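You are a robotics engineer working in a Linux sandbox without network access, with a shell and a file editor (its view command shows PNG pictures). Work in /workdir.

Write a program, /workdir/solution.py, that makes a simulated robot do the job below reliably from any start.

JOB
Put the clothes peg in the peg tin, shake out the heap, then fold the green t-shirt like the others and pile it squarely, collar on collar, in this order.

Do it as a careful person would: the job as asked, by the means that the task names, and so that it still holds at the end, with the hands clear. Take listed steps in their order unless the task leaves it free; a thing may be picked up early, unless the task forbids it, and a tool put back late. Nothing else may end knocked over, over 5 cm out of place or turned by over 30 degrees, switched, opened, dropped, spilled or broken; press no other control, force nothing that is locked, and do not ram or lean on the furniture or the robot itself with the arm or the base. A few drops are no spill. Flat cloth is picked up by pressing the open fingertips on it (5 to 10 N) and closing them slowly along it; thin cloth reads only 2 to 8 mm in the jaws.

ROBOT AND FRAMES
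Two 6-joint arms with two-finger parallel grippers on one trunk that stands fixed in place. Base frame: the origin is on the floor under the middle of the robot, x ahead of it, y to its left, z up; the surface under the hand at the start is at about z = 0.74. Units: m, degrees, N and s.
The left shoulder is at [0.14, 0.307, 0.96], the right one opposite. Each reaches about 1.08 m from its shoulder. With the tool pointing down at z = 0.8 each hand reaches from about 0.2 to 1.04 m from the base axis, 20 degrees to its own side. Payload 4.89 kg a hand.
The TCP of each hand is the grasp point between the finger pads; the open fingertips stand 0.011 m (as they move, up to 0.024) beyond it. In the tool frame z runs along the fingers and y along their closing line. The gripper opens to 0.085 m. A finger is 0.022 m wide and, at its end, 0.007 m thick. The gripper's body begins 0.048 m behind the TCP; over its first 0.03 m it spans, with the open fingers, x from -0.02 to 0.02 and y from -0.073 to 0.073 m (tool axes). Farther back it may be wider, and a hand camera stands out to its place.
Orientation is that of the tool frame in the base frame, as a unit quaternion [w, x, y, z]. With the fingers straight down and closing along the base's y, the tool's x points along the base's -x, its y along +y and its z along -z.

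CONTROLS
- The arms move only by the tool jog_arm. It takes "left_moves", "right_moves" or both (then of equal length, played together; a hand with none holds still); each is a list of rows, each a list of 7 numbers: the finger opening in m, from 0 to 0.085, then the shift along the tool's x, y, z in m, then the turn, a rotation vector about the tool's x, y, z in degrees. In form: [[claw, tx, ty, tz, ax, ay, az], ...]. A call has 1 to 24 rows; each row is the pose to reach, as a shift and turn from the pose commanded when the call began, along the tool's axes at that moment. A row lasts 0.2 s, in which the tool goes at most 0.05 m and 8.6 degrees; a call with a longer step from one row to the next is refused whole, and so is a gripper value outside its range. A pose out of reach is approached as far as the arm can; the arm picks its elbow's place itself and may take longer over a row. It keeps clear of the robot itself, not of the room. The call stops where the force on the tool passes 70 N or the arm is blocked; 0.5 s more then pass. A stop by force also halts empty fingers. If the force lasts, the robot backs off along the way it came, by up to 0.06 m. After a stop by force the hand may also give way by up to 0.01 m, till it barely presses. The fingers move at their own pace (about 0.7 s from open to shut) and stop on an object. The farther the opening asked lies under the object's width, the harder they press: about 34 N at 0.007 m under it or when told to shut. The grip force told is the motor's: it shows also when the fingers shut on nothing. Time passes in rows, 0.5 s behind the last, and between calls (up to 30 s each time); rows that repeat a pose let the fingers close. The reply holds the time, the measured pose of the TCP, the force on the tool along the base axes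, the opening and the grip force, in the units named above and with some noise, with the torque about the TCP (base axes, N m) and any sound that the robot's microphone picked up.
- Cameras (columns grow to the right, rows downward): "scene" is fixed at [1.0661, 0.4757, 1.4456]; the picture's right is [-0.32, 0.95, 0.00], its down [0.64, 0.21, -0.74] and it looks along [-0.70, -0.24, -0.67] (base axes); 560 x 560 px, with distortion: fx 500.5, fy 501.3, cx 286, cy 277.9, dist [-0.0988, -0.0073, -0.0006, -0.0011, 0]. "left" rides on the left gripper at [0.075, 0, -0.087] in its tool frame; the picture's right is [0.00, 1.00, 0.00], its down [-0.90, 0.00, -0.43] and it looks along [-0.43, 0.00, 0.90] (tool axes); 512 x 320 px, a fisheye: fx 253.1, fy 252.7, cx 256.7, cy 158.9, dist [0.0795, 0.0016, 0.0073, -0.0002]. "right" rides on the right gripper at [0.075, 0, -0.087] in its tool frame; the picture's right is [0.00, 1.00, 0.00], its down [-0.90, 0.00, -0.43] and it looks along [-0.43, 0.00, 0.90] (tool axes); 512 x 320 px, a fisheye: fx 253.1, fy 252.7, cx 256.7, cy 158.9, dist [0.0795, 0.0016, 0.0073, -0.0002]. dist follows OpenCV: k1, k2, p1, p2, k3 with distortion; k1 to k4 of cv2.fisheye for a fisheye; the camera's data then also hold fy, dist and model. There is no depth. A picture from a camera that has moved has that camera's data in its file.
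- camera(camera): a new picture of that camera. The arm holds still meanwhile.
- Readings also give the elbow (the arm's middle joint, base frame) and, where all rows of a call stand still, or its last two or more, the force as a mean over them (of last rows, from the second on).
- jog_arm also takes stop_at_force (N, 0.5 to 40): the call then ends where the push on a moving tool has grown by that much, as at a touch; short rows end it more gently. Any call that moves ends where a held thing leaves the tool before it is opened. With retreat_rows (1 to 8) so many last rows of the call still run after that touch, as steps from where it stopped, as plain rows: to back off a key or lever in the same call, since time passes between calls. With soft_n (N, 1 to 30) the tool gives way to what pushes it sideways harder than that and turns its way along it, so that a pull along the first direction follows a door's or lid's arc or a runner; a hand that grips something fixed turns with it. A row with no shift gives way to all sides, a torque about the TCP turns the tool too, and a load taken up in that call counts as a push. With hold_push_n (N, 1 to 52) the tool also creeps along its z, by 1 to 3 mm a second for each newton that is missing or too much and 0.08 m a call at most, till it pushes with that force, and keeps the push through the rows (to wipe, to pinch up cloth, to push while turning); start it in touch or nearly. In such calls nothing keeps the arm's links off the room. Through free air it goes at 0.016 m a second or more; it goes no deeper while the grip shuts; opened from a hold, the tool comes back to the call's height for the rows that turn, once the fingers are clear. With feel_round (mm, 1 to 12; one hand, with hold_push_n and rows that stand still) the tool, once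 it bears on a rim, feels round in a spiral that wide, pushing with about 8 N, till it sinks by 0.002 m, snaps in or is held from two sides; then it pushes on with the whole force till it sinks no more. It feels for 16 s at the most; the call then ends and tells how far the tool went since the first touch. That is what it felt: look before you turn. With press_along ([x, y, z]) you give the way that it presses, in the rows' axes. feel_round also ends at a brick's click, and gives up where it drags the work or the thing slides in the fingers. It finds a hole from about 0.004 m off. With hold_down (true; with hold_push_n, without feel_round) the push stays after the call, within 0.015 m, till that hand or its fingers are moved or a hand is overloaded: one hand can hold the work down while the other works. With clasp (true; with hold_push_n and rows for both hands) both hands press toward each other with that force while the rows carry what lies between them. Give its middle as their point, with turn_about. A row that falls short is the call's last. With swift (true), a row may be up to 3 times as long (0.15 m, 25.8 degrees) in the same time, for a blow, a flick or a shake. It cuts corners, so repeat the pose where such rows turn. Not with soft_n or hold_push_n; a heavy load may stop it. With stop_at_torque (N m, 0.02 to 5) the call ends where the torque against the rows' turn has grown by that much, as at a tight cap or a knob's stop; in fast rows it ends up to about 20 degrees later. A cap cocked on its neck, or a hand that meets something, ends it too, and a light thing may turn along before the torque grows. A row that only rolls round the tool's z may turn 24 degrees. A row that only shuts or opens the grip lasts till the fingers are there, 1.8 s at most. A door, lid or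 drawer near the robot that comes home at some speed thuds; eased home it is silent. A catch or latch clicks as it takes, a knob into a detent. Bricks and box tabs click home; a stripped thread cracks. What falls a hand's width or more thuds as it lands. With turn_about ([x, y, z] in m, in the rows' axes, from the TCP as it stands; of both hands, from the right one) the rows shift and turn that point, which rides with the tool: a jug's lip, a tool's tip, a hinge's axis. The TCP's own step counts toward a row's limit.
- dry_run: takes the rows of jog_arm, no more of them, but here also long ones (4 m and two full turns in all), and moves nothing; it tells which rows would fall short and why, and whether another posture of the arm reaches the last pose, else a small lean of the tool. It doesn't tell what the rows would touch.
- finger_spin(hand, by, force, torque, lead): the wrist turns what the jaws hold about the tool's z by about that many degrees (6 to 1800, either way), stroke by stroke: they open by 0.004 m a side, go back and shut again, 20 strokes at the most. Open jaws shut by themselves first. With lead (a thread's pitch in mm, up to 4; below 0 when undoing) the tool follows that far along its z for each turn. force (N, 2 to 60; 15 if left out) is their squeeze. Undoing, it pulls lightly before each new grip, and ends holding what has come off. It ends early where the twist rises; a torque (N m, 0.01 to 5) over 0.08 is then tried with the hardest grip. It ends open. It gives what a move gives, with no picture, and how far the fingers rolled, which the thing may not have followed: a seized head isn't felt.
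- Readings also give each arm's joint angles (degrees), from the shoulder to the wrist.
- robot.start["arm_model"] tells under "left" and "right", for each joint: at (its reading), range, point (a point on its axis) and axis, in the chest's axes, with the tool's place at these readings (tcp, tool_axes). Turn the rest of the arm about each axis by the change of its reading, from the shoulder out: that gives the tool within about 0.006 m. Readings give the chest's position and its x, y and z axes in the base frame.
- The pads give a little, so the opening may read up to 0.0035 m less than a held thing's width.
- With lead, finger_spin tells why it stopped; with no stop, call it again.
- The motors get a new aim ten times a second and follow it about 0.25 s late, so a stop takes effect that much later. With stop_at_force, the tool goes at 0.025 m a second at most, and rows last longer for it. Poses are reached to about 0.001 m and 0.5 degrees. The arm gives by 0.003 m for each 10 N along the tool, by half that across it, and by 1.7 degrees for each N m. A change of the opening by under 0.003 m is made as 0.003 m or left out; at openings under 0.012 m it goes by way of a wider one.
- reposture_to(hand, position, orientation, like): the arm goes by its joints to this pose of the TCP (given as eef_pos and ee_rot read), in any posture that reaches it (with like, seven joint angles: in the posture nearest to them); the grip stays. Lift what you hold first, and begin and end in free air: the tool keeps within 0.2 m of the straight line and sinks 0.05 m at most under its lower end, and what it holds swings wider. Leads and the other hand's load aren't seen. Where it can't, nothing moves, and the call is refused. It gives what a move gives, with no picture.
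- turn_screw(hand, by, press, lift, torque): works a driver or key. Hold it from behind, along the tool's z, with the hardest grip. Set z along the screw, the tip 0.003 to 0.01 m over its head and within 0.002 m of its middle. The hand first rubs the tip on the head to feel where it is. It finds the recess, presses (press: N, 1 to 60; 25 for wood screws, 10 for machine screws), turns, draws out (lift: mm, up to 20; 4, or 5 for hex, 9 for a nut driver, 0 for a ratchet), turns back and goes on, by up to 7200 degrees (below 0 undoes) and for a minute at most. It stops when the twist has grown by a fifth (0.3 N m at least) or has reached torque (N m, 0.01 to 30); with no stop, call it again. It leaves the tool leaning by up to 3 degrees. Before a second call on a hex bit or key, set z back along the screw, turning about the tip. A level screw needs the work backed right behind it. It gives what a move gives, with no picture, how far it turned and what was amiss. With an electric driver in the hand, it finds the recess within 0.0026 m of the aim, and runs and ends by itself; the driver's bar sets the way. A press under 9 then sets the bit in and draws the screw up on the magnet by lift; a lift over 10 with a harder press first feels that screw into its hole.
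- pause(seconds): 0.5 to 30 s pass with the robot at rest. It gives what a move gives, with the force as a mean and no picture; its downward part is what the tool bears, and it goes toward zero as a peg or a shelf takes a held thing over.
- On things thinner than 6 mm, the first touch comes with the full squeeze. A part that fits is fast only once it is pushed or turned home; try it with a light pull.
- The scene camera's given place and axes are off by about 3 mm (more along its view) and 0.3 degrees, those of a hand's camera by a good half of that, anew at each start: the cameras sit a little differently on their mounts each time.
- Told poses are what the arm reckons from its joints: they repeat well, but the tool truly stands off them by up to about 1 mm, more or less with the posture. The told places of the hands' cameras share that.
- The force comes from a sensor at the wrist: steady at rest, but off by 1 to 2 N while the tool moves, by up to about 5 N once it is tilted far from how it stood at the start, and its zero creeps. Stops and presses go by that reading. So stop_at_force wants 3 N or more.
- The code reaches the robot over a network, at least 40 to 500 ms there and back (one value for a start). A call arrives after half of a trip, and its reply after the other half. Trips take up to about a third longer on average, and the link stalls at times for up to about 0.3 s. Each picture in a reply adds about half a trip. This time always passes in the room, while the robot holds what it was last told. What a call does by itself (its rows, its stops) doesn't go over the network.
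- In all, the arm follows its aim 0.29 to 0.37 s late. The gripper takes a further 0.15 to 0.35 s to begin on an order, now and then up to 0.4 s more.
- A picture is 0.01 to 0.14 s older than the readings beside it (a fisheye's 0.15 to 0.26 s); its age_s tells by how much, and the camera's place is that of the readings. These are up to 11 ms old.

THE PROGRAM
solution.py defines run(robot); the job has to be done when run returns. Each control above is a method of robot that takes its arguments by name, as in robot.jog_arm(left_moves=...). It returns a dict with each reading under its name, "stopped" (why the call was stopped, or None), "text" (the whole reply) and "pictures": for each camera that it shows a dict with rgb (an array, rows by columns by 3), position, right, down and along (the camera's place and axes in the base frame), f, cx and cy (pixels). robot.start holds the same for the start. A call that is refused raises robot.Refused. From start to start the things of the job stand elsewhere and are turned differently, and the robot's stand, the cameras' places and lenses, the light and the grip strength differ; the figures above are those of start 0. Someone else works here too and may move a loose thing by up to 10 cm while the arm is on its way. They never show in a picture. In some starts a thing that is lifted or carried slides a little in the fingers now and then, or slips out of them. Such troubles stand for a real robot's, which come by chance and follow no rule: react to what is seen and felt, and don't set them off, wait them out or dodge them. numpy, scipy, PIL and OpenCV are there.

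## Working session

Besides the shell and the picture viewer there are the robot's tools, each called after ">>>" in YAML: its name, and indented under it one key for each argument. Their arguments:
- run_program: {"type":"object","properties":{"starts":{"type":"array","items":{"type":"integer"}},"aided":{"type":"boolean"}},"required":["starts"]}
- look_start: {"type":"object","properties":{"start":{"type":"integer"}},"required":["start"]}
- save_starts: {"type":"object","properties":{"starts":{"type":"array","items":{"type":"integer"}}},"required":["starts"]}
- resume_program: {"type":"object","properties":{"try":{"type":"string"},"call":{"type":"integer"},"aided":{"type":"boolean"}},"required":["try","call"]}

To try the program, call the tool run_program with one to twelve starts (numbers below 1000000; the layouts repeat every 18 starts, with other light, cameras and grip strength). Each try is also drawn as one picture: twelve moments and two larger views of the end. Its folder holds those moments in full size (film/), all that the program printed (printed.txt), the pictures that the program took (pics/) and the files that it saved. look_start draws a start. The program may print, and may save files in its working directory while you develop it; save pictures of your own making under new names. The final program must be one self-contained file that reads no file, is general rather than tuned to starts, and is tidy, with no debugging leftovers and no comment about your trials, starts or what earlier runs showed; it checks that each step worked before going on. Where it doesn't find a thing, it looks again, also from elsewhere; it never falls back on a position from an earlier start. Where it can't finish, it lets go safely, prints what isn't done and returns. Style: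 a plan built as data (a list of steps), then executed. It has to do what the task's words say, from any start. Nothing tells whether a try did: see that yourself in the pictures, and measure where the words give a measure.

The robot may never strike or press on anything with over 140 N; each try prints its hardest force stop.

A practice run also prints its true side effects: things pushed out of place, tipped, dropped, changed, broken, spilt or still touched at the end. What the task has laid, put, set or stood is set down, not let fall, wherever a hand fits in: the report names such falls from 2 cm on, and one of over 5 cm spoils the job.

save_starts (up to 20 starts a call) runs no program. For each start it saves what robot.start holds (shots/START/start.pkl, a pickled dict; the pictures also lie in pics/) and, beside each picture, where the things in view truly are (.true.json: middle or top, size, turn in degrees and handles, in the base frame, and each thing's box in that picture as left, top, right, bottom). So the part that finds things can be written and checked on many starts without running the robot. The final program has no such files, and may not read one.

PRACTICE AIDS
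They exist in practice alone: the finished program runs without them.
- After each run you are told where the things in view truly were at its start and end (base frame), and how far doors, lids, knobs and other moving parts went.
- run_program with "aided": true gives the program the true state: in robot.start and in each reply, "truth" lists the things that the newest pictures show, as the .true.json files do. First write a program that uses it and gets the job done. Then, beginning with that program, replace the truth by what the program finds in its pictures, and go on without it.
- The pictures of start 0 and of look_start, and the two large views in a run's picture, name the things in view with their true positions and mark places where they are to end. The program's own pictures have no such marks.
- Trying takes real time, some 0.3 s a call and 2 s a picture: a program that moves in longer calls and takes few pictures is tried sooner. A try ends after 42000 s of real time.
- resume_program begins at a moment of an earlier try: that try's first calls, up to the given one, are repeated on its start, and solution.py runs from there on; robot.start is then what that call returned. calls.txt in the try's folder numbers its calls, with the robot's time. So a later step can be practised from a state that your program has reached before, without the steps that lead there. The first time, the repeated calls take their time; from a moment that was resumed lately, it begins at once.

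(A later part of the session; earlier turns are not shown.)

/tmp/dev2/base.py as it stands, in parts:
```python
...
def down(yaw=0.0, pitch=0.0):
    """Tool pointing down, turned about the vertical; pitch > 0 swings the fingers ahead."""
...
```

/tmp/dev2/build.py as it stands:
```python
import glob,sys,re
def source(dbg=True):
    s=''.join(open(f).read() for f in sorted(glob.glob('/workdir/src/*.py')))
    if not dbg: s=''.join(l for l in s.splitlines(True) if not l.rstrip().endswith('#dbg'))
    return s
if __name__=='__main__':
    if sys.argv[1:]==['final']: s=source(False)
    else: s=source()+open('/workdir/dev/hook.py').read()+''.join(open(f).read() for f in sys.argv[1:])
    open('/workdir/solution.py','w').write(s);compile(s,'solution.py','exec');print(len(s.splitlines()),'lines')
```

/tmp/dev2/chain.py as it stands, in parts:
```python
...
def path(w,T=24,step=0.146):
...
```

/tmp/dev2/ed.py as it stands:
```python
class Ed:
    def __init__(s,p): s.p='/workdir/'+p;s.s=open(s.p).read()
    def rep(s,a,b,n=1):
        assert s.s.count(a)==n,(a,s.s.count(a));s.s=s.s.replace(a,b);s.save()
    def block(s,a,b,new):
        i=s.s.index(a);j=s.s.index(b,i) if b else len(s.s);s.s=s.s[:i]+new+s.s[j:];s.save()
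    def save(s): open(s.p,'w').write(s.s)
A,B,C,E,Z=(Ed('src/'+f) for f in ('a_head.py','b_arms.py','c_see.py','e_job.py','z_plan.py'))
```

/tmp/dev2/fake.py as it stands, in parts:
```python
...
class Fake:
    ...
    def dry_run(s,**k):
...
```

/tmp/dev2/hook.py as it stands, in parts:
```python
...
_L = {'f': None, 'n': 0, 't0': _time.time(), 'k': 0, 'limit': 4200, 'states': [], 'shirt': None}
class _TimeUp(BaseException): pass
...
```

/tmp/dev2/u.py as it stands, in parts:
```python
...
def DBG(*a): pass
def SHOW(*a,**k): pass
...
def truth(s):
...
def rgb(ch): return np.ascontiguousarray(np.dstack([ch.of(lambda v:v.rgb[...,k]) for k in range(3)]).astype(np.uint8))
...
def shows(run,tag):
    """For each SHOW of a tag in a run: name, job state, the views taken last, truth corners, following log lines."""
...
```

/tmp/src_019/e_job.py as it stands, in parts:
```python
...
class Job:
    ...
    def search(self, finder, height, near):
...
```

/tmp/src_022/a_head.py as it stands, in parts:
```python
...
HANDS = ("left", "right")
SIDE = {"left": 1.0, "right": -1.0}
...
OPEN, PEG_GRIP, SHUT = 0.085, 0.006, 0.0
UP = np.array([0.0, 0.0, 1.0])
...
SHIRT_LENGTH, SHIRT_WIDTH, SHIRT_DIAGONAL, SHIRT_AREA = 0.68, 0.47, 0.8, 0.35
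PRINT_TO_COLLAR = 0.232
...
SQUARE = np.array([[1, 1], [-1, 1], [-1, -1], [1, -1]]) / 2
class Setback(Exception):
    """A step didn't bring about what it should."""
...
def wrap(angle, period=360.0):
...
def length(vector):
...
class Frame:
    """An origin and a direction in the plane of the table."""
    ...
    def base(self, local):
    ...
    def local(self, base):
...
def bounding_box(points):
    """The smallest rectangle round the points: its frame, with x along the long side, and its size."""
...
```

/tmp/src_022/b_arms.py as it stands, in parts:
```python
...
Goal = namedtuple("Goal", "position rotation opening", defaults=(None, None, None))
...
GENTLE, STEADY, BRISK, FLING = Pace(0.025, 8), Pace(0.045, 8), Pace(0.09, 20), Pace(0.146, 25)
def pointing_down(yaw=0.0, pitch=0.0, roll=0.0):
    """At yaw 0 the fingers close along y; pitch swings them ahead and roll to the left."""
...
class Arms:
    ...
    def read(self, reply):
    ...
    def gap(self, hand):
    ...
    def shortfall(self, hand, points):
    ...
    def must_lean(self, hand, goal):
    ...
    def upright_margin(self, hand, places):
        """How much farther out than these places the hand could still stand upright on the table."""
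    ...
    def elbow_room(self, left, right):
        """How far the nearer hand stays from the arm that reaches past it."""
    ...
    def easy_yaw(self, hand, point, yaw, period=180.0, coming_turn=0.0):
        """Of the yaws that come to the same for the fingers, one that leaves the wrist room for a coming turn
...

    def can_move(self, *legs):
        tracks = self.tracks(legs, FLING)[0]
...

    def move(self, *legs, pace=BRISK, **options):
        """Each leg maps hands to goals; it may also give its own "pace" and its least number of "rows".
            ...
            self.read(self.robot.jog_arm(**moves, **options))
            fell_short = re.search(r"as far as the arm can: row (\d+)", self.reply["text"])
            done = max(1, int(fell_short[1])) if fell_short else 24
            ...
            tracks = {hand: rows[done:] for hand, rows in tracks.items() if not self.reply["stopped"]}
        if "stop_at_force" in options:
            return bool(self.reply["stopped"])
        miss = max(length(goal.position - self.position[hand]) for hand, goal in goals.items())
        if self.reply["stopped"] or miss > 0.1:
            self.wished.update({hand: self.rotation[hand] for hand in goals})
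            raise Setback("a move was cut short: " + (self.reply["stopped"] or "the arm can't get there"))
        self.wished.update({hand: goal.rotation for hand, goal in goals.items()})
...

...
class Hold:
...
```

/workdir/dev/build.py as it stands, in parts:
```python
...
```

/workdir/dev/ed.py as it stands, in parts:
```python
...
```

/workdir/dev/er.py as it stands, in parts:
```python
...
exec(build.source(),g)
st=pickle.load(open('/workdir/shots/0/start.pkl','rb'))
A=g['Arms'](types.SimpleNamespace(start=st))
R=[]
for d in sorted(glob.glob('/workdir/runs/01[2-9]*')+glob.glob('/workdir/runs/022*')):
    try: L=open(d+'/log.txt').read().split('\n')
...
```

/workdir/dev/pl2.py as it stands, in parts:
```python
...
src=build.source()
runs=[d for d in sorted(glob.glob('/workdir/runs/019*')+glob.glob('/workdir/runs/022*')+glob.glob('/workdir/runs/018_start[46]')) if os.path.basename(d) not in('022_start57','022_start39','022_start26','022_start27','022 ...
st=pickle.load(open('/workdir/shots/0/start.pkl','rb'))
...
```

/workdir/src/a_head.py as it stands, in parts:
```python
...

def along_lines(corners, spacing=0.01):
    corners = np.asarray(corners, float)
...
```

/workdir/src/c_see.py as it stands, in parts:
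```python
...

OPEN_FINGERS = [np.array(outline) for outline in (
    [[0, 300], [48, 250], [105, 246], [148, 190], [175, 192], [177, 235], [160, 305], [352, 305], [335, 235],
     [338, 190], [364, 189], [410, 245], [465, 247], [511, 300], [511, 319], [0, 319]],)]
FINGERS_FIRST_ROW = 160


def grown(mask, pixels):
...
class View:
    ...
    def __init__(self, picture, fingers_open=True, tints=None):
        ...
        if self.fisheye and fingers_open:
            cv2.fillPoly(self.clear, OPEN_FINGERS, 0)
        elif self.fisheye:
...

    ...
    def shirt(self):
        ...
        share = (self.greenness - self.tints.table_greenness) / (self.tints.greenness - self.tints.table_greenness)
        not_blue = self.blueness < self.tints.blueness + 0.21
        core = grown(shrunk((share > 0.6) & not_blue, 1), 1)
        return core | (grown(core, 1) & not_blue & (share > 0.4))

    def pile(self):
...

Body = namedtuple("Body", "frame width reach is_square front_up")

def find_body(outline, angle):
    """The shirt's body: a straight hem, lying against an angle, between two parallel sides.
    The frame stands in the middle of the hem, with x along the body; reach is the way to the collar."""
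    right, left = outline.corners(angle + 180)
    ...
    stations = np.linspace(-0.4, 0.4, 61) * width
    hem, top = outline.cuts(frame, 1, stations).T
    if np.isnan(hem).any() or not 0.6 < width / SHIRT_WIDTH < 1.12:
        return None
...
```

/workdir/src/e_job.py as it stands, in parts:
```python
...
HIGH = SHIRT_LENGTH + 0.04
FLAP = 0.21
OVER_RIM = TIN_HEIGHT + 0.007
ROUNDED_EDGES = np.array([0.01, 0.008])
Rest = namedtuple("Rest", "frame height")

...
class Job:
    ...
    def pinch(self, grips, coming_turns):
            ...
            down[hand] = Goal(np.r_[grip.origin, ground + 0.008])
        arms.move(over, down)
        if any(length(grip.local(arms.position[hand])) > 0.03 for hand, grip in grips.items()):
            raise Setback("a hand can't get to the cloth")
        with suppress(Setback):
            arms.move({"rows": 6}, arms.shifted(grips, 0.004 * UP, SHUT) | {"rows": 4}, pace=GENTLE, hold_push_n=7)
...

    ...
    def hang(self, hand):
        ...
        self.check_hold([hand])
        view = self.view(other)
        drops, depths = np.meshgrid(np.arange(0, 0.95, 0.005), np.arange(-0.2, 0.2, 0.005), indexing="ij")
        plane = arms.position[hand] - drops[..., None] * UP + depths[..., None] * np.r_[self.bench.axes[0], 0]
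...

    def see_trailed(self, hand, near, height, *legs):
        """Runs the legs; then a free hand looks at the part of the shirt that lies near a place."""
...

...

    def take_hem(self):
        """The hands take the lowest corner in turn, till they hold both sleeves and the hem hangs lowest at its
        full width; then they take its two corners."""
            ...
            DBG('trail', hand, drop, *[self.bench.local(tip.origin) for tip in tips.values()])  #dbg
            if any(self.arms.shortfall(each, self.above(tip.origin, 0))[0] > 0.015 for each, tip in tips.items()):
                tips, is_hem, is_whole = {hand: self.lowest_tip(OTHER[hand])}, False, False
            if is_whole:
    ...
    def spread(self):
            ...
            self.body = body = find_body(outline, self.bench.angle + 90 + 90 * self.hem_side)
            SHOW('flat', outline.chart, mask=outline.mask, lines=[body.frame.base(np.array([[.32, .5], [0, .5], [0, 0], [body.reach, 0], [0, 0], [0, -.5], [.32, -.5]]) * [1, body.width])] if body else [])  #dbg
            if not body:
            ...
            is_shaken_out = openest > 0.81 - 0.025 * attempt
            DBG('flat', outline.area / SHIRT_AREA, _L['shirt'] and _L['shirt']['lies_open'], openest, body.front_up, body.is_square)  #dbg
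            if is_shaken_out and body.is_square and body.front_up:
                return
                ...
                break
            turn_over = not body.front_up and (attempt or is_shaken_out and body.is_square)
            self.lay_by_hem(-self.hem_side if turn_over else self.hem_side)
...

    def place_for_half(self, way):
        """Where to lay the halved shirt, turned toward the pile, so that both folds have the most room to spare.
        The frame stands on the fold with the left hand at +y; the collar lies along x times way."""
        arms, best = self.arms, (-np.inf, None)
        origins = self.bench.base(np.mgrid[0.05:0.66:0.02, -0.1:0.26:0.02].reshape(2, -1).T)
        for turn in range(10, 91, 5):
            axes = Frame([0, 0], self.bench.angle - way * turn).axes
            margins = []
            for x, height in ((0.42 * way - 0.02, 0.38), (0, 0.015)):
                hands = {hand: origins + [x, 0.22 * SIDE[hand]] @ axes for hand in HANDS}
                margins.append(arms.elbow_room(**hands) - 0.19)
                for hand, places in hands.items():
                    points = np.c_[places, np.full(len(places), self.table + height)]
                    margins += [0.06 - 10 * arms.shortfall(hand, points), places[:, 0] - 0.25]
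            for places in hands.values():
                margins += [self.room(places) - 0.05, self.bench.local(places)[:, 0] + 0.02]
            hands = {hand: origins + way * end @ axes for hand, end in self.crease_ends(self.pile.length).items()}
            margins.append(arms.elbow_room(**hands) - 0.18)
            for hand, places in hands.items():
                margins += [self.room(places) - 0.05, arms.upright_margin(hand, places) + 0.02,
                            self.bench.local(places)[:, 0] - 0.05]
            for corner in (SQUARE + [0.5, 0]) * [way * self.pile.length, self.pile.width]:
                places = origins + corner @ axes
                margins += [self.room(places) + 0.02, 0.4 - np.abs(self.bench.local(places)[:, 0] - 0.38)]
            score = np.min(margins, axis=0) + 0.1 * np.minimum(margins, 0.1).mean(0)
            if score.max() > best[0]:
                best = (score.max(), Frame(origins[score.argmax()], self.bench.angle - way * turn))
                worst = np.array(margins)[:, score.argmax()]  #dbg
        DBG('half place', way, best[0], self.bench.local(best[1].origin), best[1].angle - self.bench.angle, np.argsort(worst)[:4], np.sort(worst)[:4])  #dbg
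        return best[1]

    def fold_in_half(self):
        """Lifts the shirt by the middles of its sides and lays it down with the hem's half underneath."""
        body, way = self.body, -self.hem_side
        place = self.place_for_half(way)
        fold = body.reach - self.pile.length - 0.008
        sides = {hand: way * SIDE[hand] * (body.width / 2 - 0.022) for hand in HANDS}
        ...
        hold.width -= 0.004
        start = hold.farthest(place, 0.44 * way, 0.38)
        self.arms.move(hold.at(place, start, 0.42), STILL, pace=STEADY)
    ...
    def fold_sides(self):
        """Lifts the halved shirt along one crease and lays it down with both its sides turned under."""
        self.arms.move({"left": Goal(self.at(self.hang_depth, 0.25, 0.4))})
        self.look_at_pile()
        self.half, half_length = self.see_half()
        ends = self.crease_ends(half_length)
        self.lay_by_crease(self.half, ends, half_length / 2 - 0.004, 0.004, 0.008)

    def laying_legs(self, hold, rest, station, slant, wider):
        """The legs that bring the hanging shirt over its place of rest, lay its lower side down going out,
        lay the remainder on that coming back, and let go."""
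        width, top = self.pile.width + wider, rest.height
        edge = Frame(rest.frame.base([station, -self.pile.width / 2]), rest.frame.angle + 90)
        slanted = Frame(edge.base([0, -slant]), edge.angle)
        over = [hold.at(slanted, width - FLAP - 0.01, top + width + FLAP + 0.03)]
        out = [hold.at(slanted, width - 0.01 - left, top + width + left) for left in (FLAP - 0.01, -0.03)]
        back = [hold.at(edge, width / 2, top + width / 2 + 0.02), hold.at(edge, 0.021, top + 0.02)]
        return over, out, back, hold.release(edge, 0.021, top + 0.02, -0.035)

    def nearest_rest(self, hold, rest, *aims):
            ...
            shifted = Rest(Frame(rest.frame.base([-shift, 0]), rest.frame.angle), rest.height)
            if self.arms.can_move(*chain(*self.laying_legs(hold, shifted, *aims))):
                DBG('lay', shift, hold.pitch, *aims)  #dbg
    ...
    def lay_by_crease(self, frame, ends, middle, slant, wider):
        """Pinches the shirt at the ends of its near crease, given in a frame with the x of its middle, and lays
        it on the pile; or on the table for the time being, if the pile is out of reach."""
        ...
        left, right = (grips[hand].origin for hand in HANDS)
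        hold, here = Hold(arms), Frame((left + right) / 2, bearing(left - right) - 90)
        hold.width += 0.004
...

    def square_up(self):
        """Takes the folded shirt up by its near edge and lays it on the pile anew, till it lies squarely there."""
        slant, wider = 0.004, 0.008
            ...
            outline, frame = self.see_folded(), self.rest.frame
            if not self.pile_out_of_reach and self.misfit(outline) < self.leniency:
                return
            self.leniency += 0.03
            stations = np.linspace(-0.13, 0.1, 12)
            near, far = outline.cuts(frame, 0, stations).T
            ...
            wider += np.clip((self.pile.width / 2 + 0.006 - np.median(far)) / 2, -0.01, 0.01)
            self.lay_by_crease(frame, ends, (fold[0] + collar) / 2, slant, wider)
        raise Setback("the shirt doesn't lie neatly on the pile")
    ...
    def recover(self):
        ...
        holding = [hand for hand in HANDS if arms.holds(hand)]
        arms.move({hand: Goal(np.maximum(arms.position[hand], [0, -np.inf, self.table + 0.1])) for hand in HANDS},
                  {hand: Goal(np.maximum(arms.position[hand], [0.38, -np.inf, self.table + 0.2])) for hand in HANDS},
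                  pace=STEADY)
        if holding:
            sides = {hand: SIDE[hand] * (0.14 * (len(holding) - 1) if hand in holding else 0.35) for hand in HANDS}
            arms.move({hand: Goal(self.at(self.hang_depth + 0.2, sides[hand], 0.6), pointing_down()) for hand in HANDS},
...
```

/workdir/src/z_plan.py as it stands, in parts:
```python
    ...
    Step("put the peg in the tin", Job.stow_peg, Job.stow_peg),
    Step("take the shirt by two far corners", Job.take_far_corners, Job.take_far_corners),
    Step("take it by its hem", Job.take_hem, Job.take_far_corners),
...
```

```bash
cd /workdir && for d in runs/022_* runs/019_* runs/018_*; do echo "$d $(grep -E '^(final|half )' $d/log.txt | grep -v place | awk '{printf "%s ", ($1=="half"?"|":$2)}')"; done | awk 'NF>1'; python3 - <<'EOF'
import ast
l=open('/workdir/runs/022_start41/truth.txt').read().strip().split('\n')[-3]
for t in ast.literal_eval(l[l.index('['):]): print(t)
EOF
```

```text
runs/022_start19 | 0.039 0.039 
runs/022_start26 | 0.0677 0.0717 0.0667 
runs/022_start27 | 0.0506 0.0506 0.0426 0.0456 0.0456 0.0506 0.0526 
runs/022_start28 | 0.0569 0.0629 0.0709 | 
runs/022_start29 | | 0.0429 0.0429 0.0379 0.0369 0.0369 0.0499 
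runs/022_start31 | 0.0452 0.0432 0.0432 0.0482 0.0432 0.0432 0.0572 0.0582 
runs/022_start32 | 0.0094 0.0654 | 
runs/022_start33 | | 
runs/022_start34 | 0.0408 0.0408 0.0468 0.0448 0.0448 0.0398 0.0428 
runs/022_start39 | 0.0471 0.0501 0.0501 0.0511 0.0471 0.0471 0.0441 0.0441 
runs/022_start41 | 0.0697 
runs/022_start57 | 0.0445 0.0445 0.0415 0.0395 0.0395 0.0395 0.0465 
runs/019_start0 | 0.0418 
runs/019_start12 | 0.0438 
runs/019_start15 | 
runs/019_start17 | 0.0479 
runs/019_start2 | 0.0428 
runs/019_start21 | 0.0408 
runs/019_start23 | 0.0631 
runs/019_start7 | 0.0474 
runs/019_start9 | 
runs/018_start1 | 0.0556 
runs/018_start14 | -0.0066 0.0444 0.0444 0.0444 
runs/018_start3 | 
runs/018_start4 | 0.0397 
runs/018_start5 | 0.0689 0.0529 0.0529 
runs/018_start6 | 0.047 
{'name': 'clothes peg', 'centre': [0.416, 0.208, 0.741], 'size': [0.074, 0.015, 0.012], 'yaw': 134.0, 'tilt': 0, 'foot_top_z': [0.735, 0.747]}
{'name': 'peg tin', 'top': [0.415, 0.212, 0.735], 'size': [0.09, 0.09], 'yaw': -91.0}
{'name': 'green work t-shirt', 'centre': [0.548, -0.149, 0.739], 'corners': [[0.822, -0.21, 0.732], [0.739, 0.062, 0.749], [0.278, -0.06, 0.739], [0.319, -0.321, 0.745]], 'top_z': 0.764, 'own_corners': [[0.822, -0.21, 0.732], [0.359, -0.307, 0.732], [0.313, -0.275, 0.736], [0.799, -0.152, 0.756]], 'lies_open': 0.5, 'neck': [0.592, -0.33, 0.732]}
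```

```bash
cd /workdir/dev && cat > e23.py <<'EOF'
from ed import *
# 1 print only
C.block('    hem, top = outline.cuts(frame, 1, stations).T\n',None,'''    hem = outline.cuts(frame, 1, stations)[:, 0]
    if np.isnan(hem).any() or not 0.6 < width / SHIRT_WIDTH < 1.12:
        return None
    skew, start = np.polyfit(stations, hem, 1)
    frame = Frame(frame.base([start, 0]), frame.angle)
    roughness = max(np.ptp(sides, axis=0).max(), np.ptp(hem - skew * stations))
    is_square = 0.9 < width / SHIRT_WIDTH < 1.08 and roughness < 0.04 and abs(skew) < 0.12
    strokes = outline.chest_print()
    DBG('body', width, skew, roughness)  #dbg
    if strokes is None:
        return Body(frame, width, is_square, None)
    chest, size = bounding_box(strokes)
    x, y = frame.local(chest.origin)
    DBG('print', x, y, size, wrap(chest.angle - 90 - frame.angle, 180))  #dbg
    return Body(frame, width, is_square and abs(y) < 0.025 and 0.08 < size[1] < 0.115, x + PRINT_TO_COLLAR)
''')
C.rep('"frame width reach is_square front_up"','"frame width is_square collar"')
C.rep('''with x along the body; reach is the way to the collar."""''','''with x along the body.
    The collar's x is told from the chest print; it is None unless the front is up."""''')
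E.rep('[body.reach, 0]','[body.collar or .3, 0]')
E.rep('openest, body.front_up, body.is_square','openest, body.collar, body.is_square')
E.rep('body.is_square and body.front_up:','body.is_square and body.collar:')
E.rep('not body.front_up and','not body.collar and')
E.rep('fold = body.reach -','fold = body.collar -')
EOF
python3 e23.py; cat > gl.py <<'EOF'
from u import *
import collections
# brightness of true shirt pixels and of the false ones
for run in [os.path.basename(d) for d in sorted(glob.glob('/workdir/runs/022*')+glob.glob('/workdir/runs/019*'))]:
    for name,J,V,Cn,nxt in shows(run,'heap'):
        s=''
        for v in V:
            for m in patches(v.shirt()&(v.clear>0),400)[:3]:
                s+=f' | {m.sum():5d} r{np.percentile(v.rgb[m][:,0],[5,50,99]).astype(int)}'
        print(run[:3],run[9:],s);break
EOF
python3 gl.py
```

```text
Traceback (most recent call last):
  File "/workdir/dev/gl.py", line 5, in <module>
    for name,J,V,Cn,nxt in shows(run,'heap'):
                           ~~~~~^^^^^^^^^^^^
  File "/workdir/dev/u.py", line 24, in shows
    S=[l.split('\t') for l in open(d+'/states.txt')];J=types.SimpleNamespace(**eval(S[-1][2]),table=float(S[-1][3]));F=[];C=None
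                                                                               ~~~~^^^^^^^^^^
  File "<string>", line 1, in <module>
TypeError: Body.__new__() takes 5 positional arguments but 6 were given
```

```bash
cd /workdir/dev && sed -i 's/J=types.SimpleNamespace(\*\*eval(S\[-1\]\[2\])/J=types.SimpleNamespace(**eval(S[-1][2],globals()|{"Body":lambda *a:None})/' u.py && python3 gl.py
```

```text
019 0  |  4310 r[ 51  81 126] |  4955 r[ 37  61 102]
019 11  |  5045 r[ 56  78 116] |  5201 r[ 35  64 103]
019 12  |  4098 r[ 43  68 111] |  4819 r[ 34  64 111]
019 15  |  4918 r[ 44  64 104] |  5053 r[ 50  74 115]
019 17  |  4744 r[ 83 109 163] |  3968 r[ 72 111 160]
019 2  |  4980 r[ 46  69 104] |  4854 r[ 50  76 113]
019 21  |  2743 r[ 55  71 111] |  3019 r[ 39  65 106]
019 23  |  5037 r[ 47  70 101] |  4925 r[ 48  76 116]
019 3  |  2634 r[ 52  67 112] |  3184 r[ 43  72 152]
019 7  |  5031 r[ 58  84 127] |  5408 r[ 43  78 115]
019 8  |  5012 r[ 50  71 106] |  5276 r[32 59 90]
019 9  |  4994 r[ 62  97 155] |  4866 r[ 65  98 150]
022 19  |  4816 r[ 58  82 129] |  3968 r[ 41  65 110]
022 26  |  5241 r[ 55  80 116] |  5350 r[ 40  69 100]
022 27  |  5052 r[ 45  68 111] |  5047 r[ 42  66 102]
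022 28  |  5207 r[ 51  77 106] |  5267 r[33 62 93]
022 29  |  5040 r[ 53  77 113] |  5221 r[ 45  81 120]
022 31  |  5115 r[45 64 99] |  5303 r[ 38  70 110]
022 32  |  4273 r[ 40  69 108] |  5032 r[ 39  72 121]
022 33  |  4961 r[ 54  79 130] |   622 r[64 74 89] |  4990 r[ 48  77 128]
022 34  |  5155 r[ 54  78 123] |  5441 r[36 65 99]
022 39  | 15754 r[251 255 255] |  2605 r[ 80  99 141] |  3160 r[ 44  70 129]
022 41  |  5169 r[ 53  82 129] |  4841 r[ 47  74 110]
022 57  |  2716 r[ 60  78 123] |  1621 r[65 84 94] |  2923 r[ 56  88 134]
```

```bash
cd /workdir/dev && cat > e24.py <<'EOF'
from ed import *
C.rep('''        not_blue = self.blueness < self.tints.blueness + 0.21
        core = grown(shrunk((share > 0.6) & not_blue, 1), 1)
        return core | (grown(core, 1) & not_blue & (share > 0.4))
''','''        possible = (self.blueness < self.tints.blueness + 0.21) & (self.lightness < GLARE)
        core = grown(shrunk((share > 0.6) & possible, 1), 1)
        return core | (grown(core, 1) & possible & (share > 0.4))

    def shirt_on(self, points):
        """Those points of a grid that the largest piece of green cloth covers in the picture."""
        covered = cv2.remap(self.shirt() * self.clear, self.project(points), None, cv2.INTER_LINEAR) > 0.5
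        return next((points[patch] for patch in patches(covered, 100)), None)
''')
C.rep('FINGERS_FIRST_ROW = 160\n','FINGERS_FIRST_ROW = 160\nGLARE = np.log(215)\n')
C.rep('''OPEN_FINGERS = [np.array(outline) for outline in (
    [[0, 300], [48, 250], [105, 246], [148, 190], [175, 192], [177, 235], [160, 305], [352, 305], [335, 235],
     [338, 190], [364, 189], [410, 245], [465, 247], [511, 300], [511, 319], [0, 319]],)]
''','''OPEN_FINGERS = np.array([[0, 300], [48, 250], [105, 246], [148, 190], [175, 192], [177, 235], [160, 305], [352, 305],
                         [335, 235], [338, 190], [364, 189], [410, 245], [465, 247], [511, 300], [511, 319], [0, 319]])
''')
C.rep('cv2.fillPoly(self.clear, OPEN_FINGERS, 0)','cv2.fillPoly(self.clear, [OPEN_FINGERS], 0)')
E.block('        view = self.view(other)\n        drops, depths','    def see_trailed','''        plane = upright_grid(Frame(arms.position[hand][:2], self.bench.angle), arms.position[hand][2] - 0.95, 0.95)
        cloth = self.view(other).shirt_on(plane)
        DBG('hang', None if cloth is None else arms.position[hand][2] - cloth[:, 2].min())  #dbg
        return SHIRT_LENGTH / 2 if cloth is None else arms.position[hand][2] - cloth[:, 2].min()

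''')
A.rep('''def along_lines(''','''def upright_grid(frame, foot, height):
    """A grid of points in the upright plane through a frame's x axis."""
    along, up = np.meshgrid(np.linspace(-0.2, 0.2, 81), np.linspace(foot, foot + height, 191))
    return np.dstack([frame.origin + along[..., None] * frame.axes[0], up])


def along_lines(''')
EOF
python3 e24.py; cat > gl2.py <<'EOF'
from u import *
ims=[]
for run in ['022_start57','022_start33','022_start39']:
    for name,J,V,Cn,nxt in shows(run,'heap'):
        v=V[0];im=np.ascontiguousarray(v.rgb.astype(np.uint8))
        cv2.drawContours(im,cv2.findContours((v.shirt()&(v.clear>0)).astype(np.uint8),cv2.RETR_LIST,cv2.CHAIN_APPROX_NONE)[0],-1,(255,0,0),1);ims.append(im);break
cv2.imwrite('v.png',np.hstack(ims)[:,:,::-1])
EOF
python3 gl2.py
```

```text
(no output)
```

View /workdir/dev/v.png

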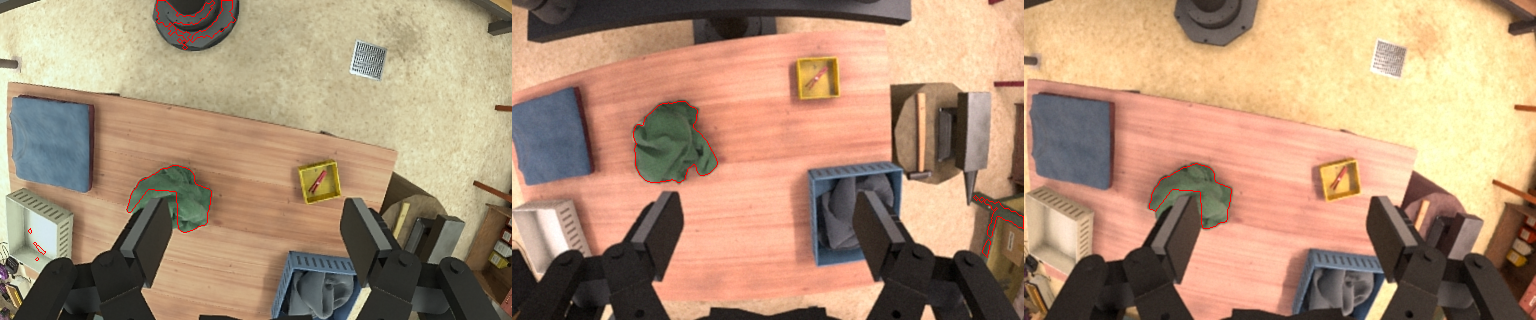

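```bash
cd /workdir/dev && cat > gl.py <<'EOF'
from u import *
for run in [os.path.basename(d) for d in sorted(glob.glob('/workdir/runs/022*')+glob.glob('/workdir/runs/019*'))]:
  s=''
  for tag in ('heap','flat'):
    for name,J,V,Cn,nxt in shows(run,tag):
        for v in V[:2 if tag=='heap' else 1]:
            grey=v.tints.greenness-v.greenness+v.blueness-v.tints.blueness
            for m in patches(v.shirt()&(v.clear>0),500)[:2]:
                s+=f' | {m.sum():5d} {(np.percentile(grey[shrunk(m,1)],[5,50,95,99.5])*100).astype(int)}'
        break
  print(run[1:3],run[9:],re.sub(' +',' ',s))
EOF
python3 gl.py
```

```text
19 0  | 4310 [-3 5 19 25] | 4955 [-3 1 14 20] | 28193 [-4 -2 4 10]
19 11  | 5045 [-2 2 18 27] | 5201 [-5 3 18 25] | 31032 [-3 0 5 18]
19 12  | 4098 [-3 3 15 19] | 4819 [-4 1 14 23] | 31231 [-4 -2 3 13]
19 15  | 4918 [-2 3 17 24] | 5053 [-3 1 13 20] | 28106 [-3 -1 8 23]
19 17  | 4744 [-3 1 11 16] | 3968 [-3 3 13 17] | 31843 [-5 -3 0 7]
19 2  | 4980 [-4 2 16 21] | 4854 [-5 1 15 21] | 33514 [-6 -3 3 12]
19 21  | 2743 [-8 0 12 19] | 3019 [-2 6 19 26] | 21395 [-12 -8 1 11]
19 23  | 5037 [-3 2 16 23] | 4925 [-4 0 14 22] | 28291 [-4 -1 4 16]
19 3  | 2634 [-5 1 14 19] | 3184 [-25 -13 5 14]
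19 7  | 5031 [-2 2 14 19] | 5408 [-5 0 12 18] | 33713 [-3 -1 5 12]
19 8  | 5012 [-2 1 12 17] | 5276 [-4 1 11 15] | 28756 [-2 0 7 16]
19 9  | 4994 [-4 2 16 20] | 4866 [-1 3 14 19] | 32821 [-6 -3 3 11]
22 19  | 4816 [-3 2 13 18] | 3968 [-4 3 14 20] | 33377 [-4 -2 1 9]
22 26  | 5241 [-1 3 17 24] | 5350 [-5 1 14 22] | 32443 [-2 0 7 18]
22 27  | 5052 [-5 1 15 23] | 5047 [-2 2 17 27] | 31895 [-6 -3 2 14]
22 28  | 5207 [-2 1 13 19] | 5267 [-3 0 11 15] | 32837 [-3 -1 5 11]
22 29  | 5040 [-3 0 12 16] | 5221 [-3 1 12 17] | 33390 [-2 0 4 13]
22 31  | 5115 [-2 3 19 26] | 5303 [-4 1 15 22] | 30856 [-2 0 9 25]
22 32  | 4273 [-3 5 20 25] | 5032 [-4 1 14 22] | 35515 [-4 -1 3 15]
22 33  | 4961 [-5 3 20 31] | 622 [23 27 31 33] | 4990 [-3 3 22 31] | 31956 [-6 -2 9 31] | 783 [23 27 31 33]
22 34  | 5155 [-3 3 22 34] | 5441 [-4 2 18 26] | 33935 [-1 0 9 24]
22 39  | 2605 [-6 0 10 15] | 3160 [-11 -1 14 23] | 23238 [-9 -6 0 8]
22 41  | 5169 [-5 2 19 26] | 4841 [-2 2 17 24] | 33181 [-7 -4 6 23]
22 57  | 2716 [-8 -1 10 17] | 1621 [37 38 39 40] | 2923 [-3 5 18 24] | 24022 [-12 -10 0 17] | 989 [37 38 40 40]
```

```bash
cd /workdir/dev && cat > e25.py <<'EOF'
from ed import *
C.rep('''        core = grown(shrunk((share > 0.6) & possible, 1), 1)
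''','''        greyness = self.tints.greenness - self.greenness + self.blueness - self.tints.blueness
        core = grown(shrunk((share > 0.6) & (greyness < 0.3) & possible, 1), 1)
''')
# contact prevention
B.block('    def can_move(self, *legs):','    def move(self','''    def foresee(self, *legs):
        """What the robot would say to these legs; nothing moves."""
        tracks = self.tracks(legs, FLING)[0]
        return self.robot.dry_run(**{hand + "_moves": self.jog_rows(hand, rows[:24], True)
                                     for hand, rows in tracks.items()})["text"]

''')
B.block('            fell_short = re.search(','        if "stop_at_force" in options','''            fell_short = re.search(r"as far as the arm can: row (\\d+)", self.reply["text"])
            jammed = any(float(short) > 0.05 for short in re.findall(MEETS + r"[^;]*; short by ([\\d.]+) m", self.reply["text"]))
            stopped = self.reply["stopped"] or jammed and "the arms are in each other's way"
            done = max(1, int(fell_short[1])) if fell_short else 24
            self.opening.update({hand: rows[:done][-1][2] for hand, rows in tracks.items()})
            tracks = {hand: rows[done:] for hand, rows in tracks.items() if not stopped}
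''')
B.rep('''        if self.reply["stopped"] or miss > 0.1:''','''        if stopped or miss > 0.1:''')
B.rep('''(self.reply["stopped"] or "the arm can't get there")''','''(stopped or "the arm can't get there")''')
B.rep('''            jammed = any(float(short) > 0.05 for short in re.findall(MEETS + r"[^;]*; short by ([\\d.]+) m", self.reply["text"]))
            stopped = self.reply["stopped"] or jammed and "the arms are in each other's way"
''','''            hindered = map(float, re.findall(r"would meet [^;]*; short by (\\d+\\.?\\d*) m", self.reply["text"]))
            stopped = "the robot is in its own way" if max(hindered, default=0) > 0.05 else self.reply["stopped"]
''')
E.rep('if self.arms.can_move(*chain(*self.laying_legs(hold, shifted, *aims))):','if "fall short" not in self.arms.foresee(*chain(*self.laying_legs(hold, shifted, *aims))):')
E.rep('''        arms.move(over, down)
        if any(length(grip.local(arms.position[hand])) > 0.03 for hand, grip in grips.items()):
            raise Setback("a hand can't get to the cloth")
''','''        if "would meet" in arms.foresee(over, {hand: Goal(down[hand].position - 0.012 * UP) for hand in grips}):
            raise Setback("the robot would be in its own way")
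        arms.move(over, down)
        if any(length(arms.position[hand] - down[hand].position) > 0.03 for hand in grips):
            raise Setback("a hand can't get to the cloth")
''')
E.rep('''            if any(self.arms.shortfall(each, self.above(tip.origin, 0))[0] > 0.015 for each, tip in tips.items()):
''','''            if not self.within_reach(tips):
''')
E.rep('''    def take_hem(self):
''','''    def within_reach(self, tips):
        """Whether the hands can get to these tips and stay clear of each other there."""
        places = self.arms.position | {hand: self.above(tip.origin, 0) for hand, tip in tips.items()}
        return (self.arms.elbow_room(**places) > 0.11 and length(places["left"] - places["right"]) > 0.2
                and all(self.arms.shortfall(hand, places[hand])[0] < 0.015 for hand in tips))

    def take_hem(self):
''')
E.block('''        arms.move({hand: Goal(np.maximum(arms.position[hand], [0, -np.inf''','        if holding:\n            sides','''        rise = max(0, self.table + 0.15 - min(position[2] for position in arms.position.values())) * UP
        apart = {hand: arms.position[hand] + rise + [0, 0.04 * SIDE[hand] * (len(holding) < 2), 0] for hand in HANDS}
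        arms.move(arms.shifted(HANDS, rise), {hand: Goal(np.maximum(apart[hand], [0.38, -np.inf, 0])) for hand in HANDS},
                  pace=STEADY)
''')
EOF
python3 e25.py; grep -h "dry_run" /workdir/runs/022_start41/calls.txt | head -3 | cut -c1-300; grep -h -o "would fall short[^|]*" /workdir/runs/011*/printed.txt | head -3 | cut -c1-400; cat fake.py | head -70
```

```text
108 304.1 s dry_run
109 304.5 s dry_run
110 304.9 s dry_run
"""Kinematics-only stand-in with flat-picture cameras, to catch coding errors and reach problems before a slow try."""
import sys,pickle,json,numpy as np,os,glob,cv2
from scipy.spatial.transform import Rotation as Rot
sys.path.insert(0,'/workdir/dev')
import u
ns={}
exec(open('/workdir/dev/base.py').read()+open('/workdir/dev/kin.py').read(),ns)
class Fake:
    class Refused(Exception): pass
    def __init__(s,n):
        s.start=pickle.load(open(f'/workdir/shots/{n}/start.pkl','rb'))
        s.s=dict(s.start); s.s['text']=''
        d=(glob.glob(f'/workdir/runs/00[67]_start{n}')+[f'/workdir/runs/{"003" if n<12 else "005"}_start{n}'])[0]
        V=[u.View(u.loadpic([f for f in sorted(glob.glob(d+f'/pics/*{c}.png')) if '/000_' not in f][0])) for c in u.HANDS]
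        hp=u.truth(n)['green work t-shirt']['centre'][:2]
        for v in V: v.tints=u.find_heap(u.Chart([v],0.8,hp,0.3,0.005))[1]
        s.ch=u.Chart(V,0.775,[0.65,0],np.array([0.7,1.1]),0.002);s.tex=u.rgb(s.ch);s.polys=None;s.width=0.014
        m=u.grown(u.Outline(s.ch).mask,14);s.G=np.median(s.tex[u.shrunk(m,30)],0).tolist();s.bare=s.tex.copy();s.bare[m|(u.grown(s.ch.of(u.View.shirt)>.5,4))|((abs(s.ch.grid[...,1]-hp[1])<0.25)&(s.ch.grid[...,0]>hp[0]))]=np.median(s.tex[u.grown(m,5)&~m],0)
    def camera(s,camera):
        p=dict(s.start['pictures'][camera]);H,W=p['rgb'].shape[:2]
        if camera!='scene':
            r0=Rot.from_quat(np.roll(s.start[camera+'_ee_rot'],-1));r=Rot.from_quat(np.roll(s.s[camera+'_ee_rot'],-1))*r0.inv()
            p['position']=np.array(s.s[camera+'_eef_pos'])+r.apply(np.array(p['position'])-s.start[camera+'_eef_pos'])
            for k in ('right','down','along'):p[k]=r.apply(p[k])
        K=np.array([[p['f'],0,p['cx']],[0,p['fy'],p['cy']],[0,0,1.]]);g=np.stack(np.meshgrid(np.arange(W),np.arange(H)),-1).reshape(-1,1,2).astype(float)
        q=(cv2.undistortPoints if camera=='scene' else cv2.fisheye.undistortPoints)(g,K,np.array(p['dist'],float)).reshape(H,W,2)
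        d=np.dstack([q,np.ones((H,W))])@np.array([p['right'],p['down'],p['along']]);e=np.array(p['position'])
        z=0.775 if e[2]>1.07 else 0.75
        xy=e[:2]+d[...,:2]*((z-e[2])/np.minimum(d[...,2],-1e-3))[...,None];c=((xy-s.ch.corner)/s.ch.cell).astype(np.float32)
        p['rgb']=cv2.remap(s.tex if s.polys is None else s.bare,c[...,1],c[...,0],cv2.INTER_LINEAR)
        if s.polys is not None:
            v=u.View(p)
            for pts,col in s.polys(s):
                q=v.project(u.along_lines(np.vstack([pts,pts[:1]])));q=q[q[:,0]!=-99]
                if len(q)>2: cv2.fillPoly(p['rgb'],[np.round(q).astype(np.int32)],col)
        return {'pictures':{camera:p},'text':''}
    def dry_run(s,**k):
        s.nd=getattr(s,'nd',0)+1;assert len(k['left_moves'])<24
        return {'text':'fall short' if s.nd<int(os.environ.get('D',0)) else ''}
    def pause(s,seconds): s.s['time_s']+=seconds; return dict(s.s)
    def jog_arm(s,left_moves=None,right_moves=None,swift=False,**k):
        s.s['text']='';s.s['stopped']=None
        if left_moves and right_moves: assert len(left_moves)==len(right_moves)
        assert not (swift and 'hold_push_n' in k)
        json.dumps([left_moves,right_moves,k])
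        for h,m in (('left',left_moves),('right',right_moves)):
            if not m: continue
            assert len(m)<=24
            p0=np.array(s.s[h+'_eef_pos']);r0=Rot.from_quat(np.roll(s.s[h+'_ee_rot'],-1));pp,pr=p0,r0
            for i,row in enumerate(m):
                assert 0<=row[0]<=0.085
                p=p0+r0.apply(row[1:4]);r=r0*Rot.from_rotvec(row[4:],degrees=True);f=3 if swift else 1
                assert np.linalg.norm(p-pp)<=0.05*f+1e-6 and np.degrees((pr.inv()*r).magnitude())<=8.6*f,(p,pp)
                a,b,c=ns['stretch'](h,p,r)
                if a>0.812 or a<0.2 or abs(b-90)>70 or abs(c)>172: s.s['text']+=f' REACH {h} row {i} {p.round(2)} {a:.3f} {b:.0f} {c:.0f}'
                pp,pr=p,r
                if 'stop_at_force' in k and (p[2]<0.765 or (left_moves and right_moves and np.linalg.norm(p-p0)>0.04)): s.s['stopped']='force';break
            s.s[h+'_eef_pos']=p.tolist();s.s[h+'_ee_rot']=np.roll(r.as_quat(),1).tolist();s.s[h+'_finger_gap']=max(row[0],s.width);n=len(m)
        s.s['time_s']+=0.2*n+0.9
        return dict(s.s)
if __name__=='__main__':
    os.makedirs('/tmp/fk',exist_ok=True);os.chdir('/tmp/fk')
    for n in sys.argv[1:]:
        os.system('rm -f /tmp/fk/*')
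        g={};exec(compile(open('/workdir/solution.py').read(),'/workdir/solution.py','exec'),g);f=Fake(int(n))
        if os.path.exists('/workdir/dev/fakecloth.py'): exec(open('/workdir/dev/fakecloth.py').read(),g);g['fake_cloth'](f)
        g['run'](f)
        L=open('log.txt').read().split('\n');os.system(f'cp log.txt /tmp/fk_{n}.txt')
        print('#',n);print('\n'.join(l[:16]+l[l.find('REACH'):][:110] if 'REACH' in l else l for l in L if 'REACH' in l or 'SETBACK' in l))
        if any('Traceback' in l for l in L): print('\n'.join(l[:170] for l in L[-12:]))
```

```bash
cd /workdir/dev && cat > e26.py <<'EOF'
from ed import *
E.rep('Goal(down[hand].position - 0.012 * UP)','Goal(down[hand].position - 0.008 * UP)')
E.block('    def place_for_half(self, way):','    def fold_in_half','''    def place_for_half(self, way):
        """Where to lay the halved shirt, turned toward the pile, so that both folds have room to spare, and how far
        it can be drawn there. The frame stands on the fold with the left hand at +y; the collar lies along x * way."""
        arms, best = self.arms, (-np.inf, None, None)
        origins = self.bench.base(np.mgrid[0.05:0.66:0.02, -0.1:0.26:0.02].reshape(2, -1).T)
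        for turn, draw in product(range(0, 91, 5), (0.44, 0.5, 0.56)):
            axes = Frame([0, 0], self.bench.angle - way * turn).axes
            margins = []
            for x, height in ((draw * way, 0.38), (0, 0.015)):
                hands = {hand: origins + [x, 0.22 * SIDE[hand]] @ axes for hand in HANDS}
                margins.append(arms.elbow_room(**hands) - 0.19)
                for hand, places in hands.items():
                    points = np.c_[places, np.full(len(places), self.table + height)]
                    margins += [0.06 - 10 * arms.shortfall(hand, points), places[:, 0] - 0.25]
            for places in hands.values():
                margins += [self.room(places) - 0.05, self.bench.local(places)[:, 0] + 0.02]
            hands = {hand: origins + way * end @ axes for hand, end in self.crease_ends(self.pile.length).items()}
            margins.append(arms.elbow_room(**hands) - 0.18)
            for hand, places in hands.items():
                margins += [self.room(places) - 0.05, arms.upright_margin(hand, places) + 0.02,
                            self.bench.local(places)[:, 0] - 0.05]
            for corner in (SQUARE + [0.5, 0]) * [way * self.pile.length, self.pile.width]:
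                places = origins + corner @ axes
                margins += [self.room(places) + 0.02, 0.4 - np.abs(self.bench.local(places)[:, 0] - 0.38)]
            score = np.minimum(margins, 0.025).min(0) + 0.2 * np.minimum(margins, 0.1).mean(0) + 0.25 * draw
            if score.max() > best[0]:
                best = (score.max(), Frame(origins[score.argmax()], self.bench.angle - way * turn), draw)
                worst = np.array(margins)[:, score.argmax()]  #dbg
        DBG('half place', way, best[2], self.bench.local(best[1].origin), best[1].angle - self.bench.angle, np.argsort(worst)[:4], np.sort(worst)[:4])  #dbg
        return best[1:]

''')
E.rep('place = self.place_for_half(way)','place, draw = self.place_for_half(way)')
E.rep('hold.farthest(place, 0.44 * way, 0.38)','hold.farthest(place, draw * way, 0.38)')
EOF
python3 e26.py; cat > pl2.py <<'EOF'
import u,re
from u import *
src=build.source()
runs=[d for d in sorted(glob.glob('/workdir/runs/019*')+glob.glob('/workdir/runs/022*')+glob.glob('/workdir/runs/018_start[46]')) if os.path.basename(d) not in('022_start39','022_start26','022_start27','022_start29','022_start33')]
st=pickle.load(open('/workdir/shots/0/start.pkl','rb'))
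g={'SHOW':SHOW};out=[];g['DBG']=lambda *a:out.append(a)
exec(src,g)
for d in runs:
    row=''
    for way in (1,-1):
        S=[l.split('\t') for l in open(d+'/states.txt')];S=[s for s in S if 'far corners' in s[1]][0]
        J=g['Job'](types.SimpleNamespace(start=st));vars(J).update(eval(S[2],g));J.arms.table=float(S[3])
        t=time.time();J.place_for_half(way);o=out[-1];row+=f'| {o[2]:.2f} {o[3]} {o[4]:3.0f} {o[5][:3]} {(o[6][:3]*1000).astype(int)}'
    print(d[-11:].replace('_start',':')[-5:],re.sub(' +',' ',row),round(time.time()-t,1))
EOF
python3 pl2.py
```

```text
018:4 | 0.50 [0.13 0.06] -35 [14 18 17] [17 18 23]| 0.56 [0.51 0.08] 50 [ 0 14 8] [19 21 44] 3.9
018:6 | 0.56 [0.15 0.06] -40 [14 13 9] [21 28 32]| 0.56 [0.59 0.06] 45 [14 0 10] [19 20 54] 4.1
019:0 | 0.50 [0.13 0.04] -30 [14 17 10] [22 34 39]| 0.56 [0.41 0.12] 60 [14 0 2] [19 25 33] 4.1
19:11 | 0.56 [0.23 0.08] -45 [14 18 10] [26 31 34]| 0.56 [0.53 0.08] 45 [ 2 14 0] [18 20 30] 4.0
19:12 | 0.56 [0.23 0.14] -65 [10 5 13] [37 37 50]| 0.56 [0.53 0. ] 35 [14 0 27] [20 23 29] 4.0
19:15 | 0.50 [0.19 0.1 ] -50 [10 13 14] [28 41 42]| 0.56 [0.43 0.06] 45 [14 2 0] [19 22 29] 4.0
19:17 | 0.56 [0.15 0.1 ] -45 [10 13 1] [14 14 20]| 0.56 [0.45 0.1 ] 50 [14 2 10] [20 24 28] 4.0
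019:2 | 0.56 [0.19 0.12] -55 [10 5 13] [23 24 29]| 0.56 [0.49 0.08] 50 [14 2 0] [18 24 25] 4.2
19:21 | 0.44 [0.07 0.06] -20 [17 10 14] [-2 -1 10]| 0.56 [0.33 0.02] 50 [27 14 20] [-9 -5 0] 4.0
19:23 | 0.50 [0.13 0.06] -35 [10 14 17] [11 20 22]| 0.56 [0.39 0.1 ] 55 [14 10 0] [18 22 22] 4.6
019:3 | 0.44 [0.07 0.04] -20 [17 14 10] [-2 6 9]| 0.56 [0.31 0.04] 55 [20 27 14] [-7 -5 4] 4.5
019:7 | 0.56 [0.23 0.06] -35 [10 18 14] [29 33 35]| 0.56 [0.53 0.06] 55 [14 2 0] [17 20 28] 5.0
019:8 | 0.50 [0.11 0.06] -30 [17 10 13] [14 19 20]| 0.56 [0.51 0.1 ] 55 [14 0 10] [17 23 43] 4.6
019:9 | 0.56 [0.25 0.06] -40 [14 10 18] [33 41 46]| 0.56 [0.55 0.04] 50 [14 2 0] [21 23 24] 4.6
22:19 | 0.56 [0.21 0.1 ] -50 [18 14 10] [22 26 28]| 0.56 [0.61 0.08] 40 [ 0 14 10] [20 20 21] 5.0
22:28 | 0.56 [0.21 0.06] -35 [14 10 18] [25 29 30]| 0.56 [0.55 0.04] 50 [14 27 0] [17 20 26] 4.6
22:31 | 0.56 [0.19 0.14] -60 [13 10 1] [19 19 25]| 0.56 [0.55 0. ] 35 [14 0 27] [18 21 29] 4.2
22:32 | 0.44 [0.23 0.24] -90 [ 1 9 12] [-12 -6 26]| 0.56 [0.65 0.02] 15 [14 0 16] [ 0 3 11] 4.2
22:34 | 0.56 [0.15 0.06] -40 [14 18 13] [25 27 28]| 0.56 [0.51 0.1 ] 50 [ 0 14 10] [22 22 28] 4.3
22:41 | 0.44 [0.23 0.16] -70 [ 9 10 13] [28 34 43]| 0.56 [0.65 0.08] 35 [ 0 10 14] [ 4 9 12] 4.4
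22:57 | 0.44 [0.07 0.04] -20 [17 14 10] [-2 6 10]| 0.56 [0.31 0.04] 55 [20 27 14] [-7 -3 5] 4.5
```

```bash
cd /workdir/dev && cat > e27.py <<'EOF'
from ed import *
E.rep('''        ends = self.crease_ends(half_length)
        self.lay_by_crease(self.half, ends, half_length / 2 - 0.004, 0.004, 0.008)
''','''        ends = self.crease_ends(half_length)
        self.pinch_crease(self.half, ends)
        for _ in range(2):
            if self.arms.gap("right") < BOTH_HALVES:
                DBG('pinch again', self.arms.gap("right"))  #dbg
                self.arms.move({"right": Goal(opening=0.05), "rows": 4}, {"rows": 2}, pace=GENTLE, hold_push_n=4)
                ends["right"] = ends["right"] - [0.012, 0]
                self.pinch_crease(self.half, {"right": ends["right"]})
        self.lay_by_crease(self.half, ends, half_length / 2 - 0.004, 0.004, 0.008)

    def pinch_crease(self, frame, ends):
        self.pinch({hand: Frame(frame.base(end), frame.angle) for hand, end in ends.items()},
                   dict.fromkeys(HANDS, wrap(self.pile.frame.angle - frame.angle)))
''')
E.rep('''        """Lifts the halved shirt along one crease and lays it down with both its sides turned under."""
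''','''        """Lifts the halved shirt along one crease and lays it down with both its sides turned under.
        If the right hand's pinch reads too thin to hold the lower half too, it is made again nearer the fold."""
''')
E.block('''        """Pinches the shirt at the ends of its near crease''','''        hold, here = Hold(arms), Frame((left + right) / 2''','''        """Lifts the shirt by the pinched ends of its near crease, given in a frame with the x of its middle, and
        lays it on the pile; or on the table for the time being, if the pile is out of reach."""
        arms, (left, right) = self.arms, (frame.base(ends[hand]) for hand in HANDS)
''')
E.rep('''            self.lay_by_crease(frame, ends, (fold[0]''','''            self.pinch_crease(frame, ends)
            self.lay_by_crease(frame, ends, (fold[0]''')
E.rep('FLAP = 0.21\n','FLAP = 0.21\nBOTH_HALVES = 0.0055\nSMOOTH_HEIGHT = 0.058\n')
E.rep('''    def square_up(self):
''','''    def has_lump(self):
        """Whether the piled shirt stands too high to be smooth, as the left hand's camera sees it from the side."""
        across = Frame(self.pile.frame.base([-0.08, 0]), self.pile.frame.angle + 90)
        low = Goal(np.r_[across.base([0.1, 0.33]), max(self.pile_top + 0.02, self.table + 0.06)],
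                   pointing_down(across.angle - 10, 0, -60), OPEN)
        high = low._replace(position=low.position + 0.2 * UP)
        if "fall short" in self.arms.foresee({"left": high}, {"left": low}):
            return False
        self.arms.move({"left": high}, {"left": low, "pace": STEADY}, STILL)
        cloth = self.view("left").shirt_on(upright_grid(across, self.pile_top, 0.12))
        self.arms.move({"left": high})
        DBG('lump', None if cloth is None else cloth[:, 2].max() - self.pile_top)  #dbg
        return cloth is not None and SMOOTH_HEIGHT * self.leniency < cloth[:, 2].max() - self.pile_top < 0.11

    def square_up(self):
''')
E.rep('''            if not self.pile_out_of_reach and self.misfit(outline) < self.leniency:
                return
            self.leniency += 0.03
''','''            if not self.pile_out_of_reach:
                misfit = self.misfit(outline)
                if misfit < self.leniency and not self.has_lump():
                    return
                self.leniency += 0.03
                tries_left *= misfit < 1.6
''')
EOF
python3 e27.py; cat > side.py <<'EOF'

_L['limit'] = 1500
def _side(job):
    job.mark_lane()
    job.arms.move({"left": Goal(job.at(job.hang_depth, 0.35, 0.35), pointing_down(job.arms.easy_yaw("left", job.pile.frame.base([-0.15, -0.13]), job.pile.frame.angle)))})
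    across = Frame(job.pile.frame.base([-0.08, 0]), job.pile.frame.angle + 90)
    low = Goal(np.r_[across.base([0.1, 0.33]), max(job.pile_top + 0.02, job.table + 0.06)], pointing_down(across.angle - 10, 0, -60), OPEN)
    high = low._replace(position=low.position + 0.2 * UP)
    t = job.arms.foresee({"left": high}, {"left": low})
    DBG('SIDE', low.position, job.arms.must_lean("left", low), job.room(low.position[:2]), job.lane, t[:300])
    job.arms.move({"left": high}, STILL)
    v = job.view("left")
    DBG('SIDE eye', v.eye - [0, 0, 0.2 + job.pile_top], job.arms.reply['left_joint angles'], job.arms.reply['left_elbow'])
    job.view("scene")
    raise _TimeUp()
PLAN[2:] = [Step("harness", _side, _side)]
EOF
cd ..; python3 dev/build.py dev/side.py
```

```text
1586 lines
```

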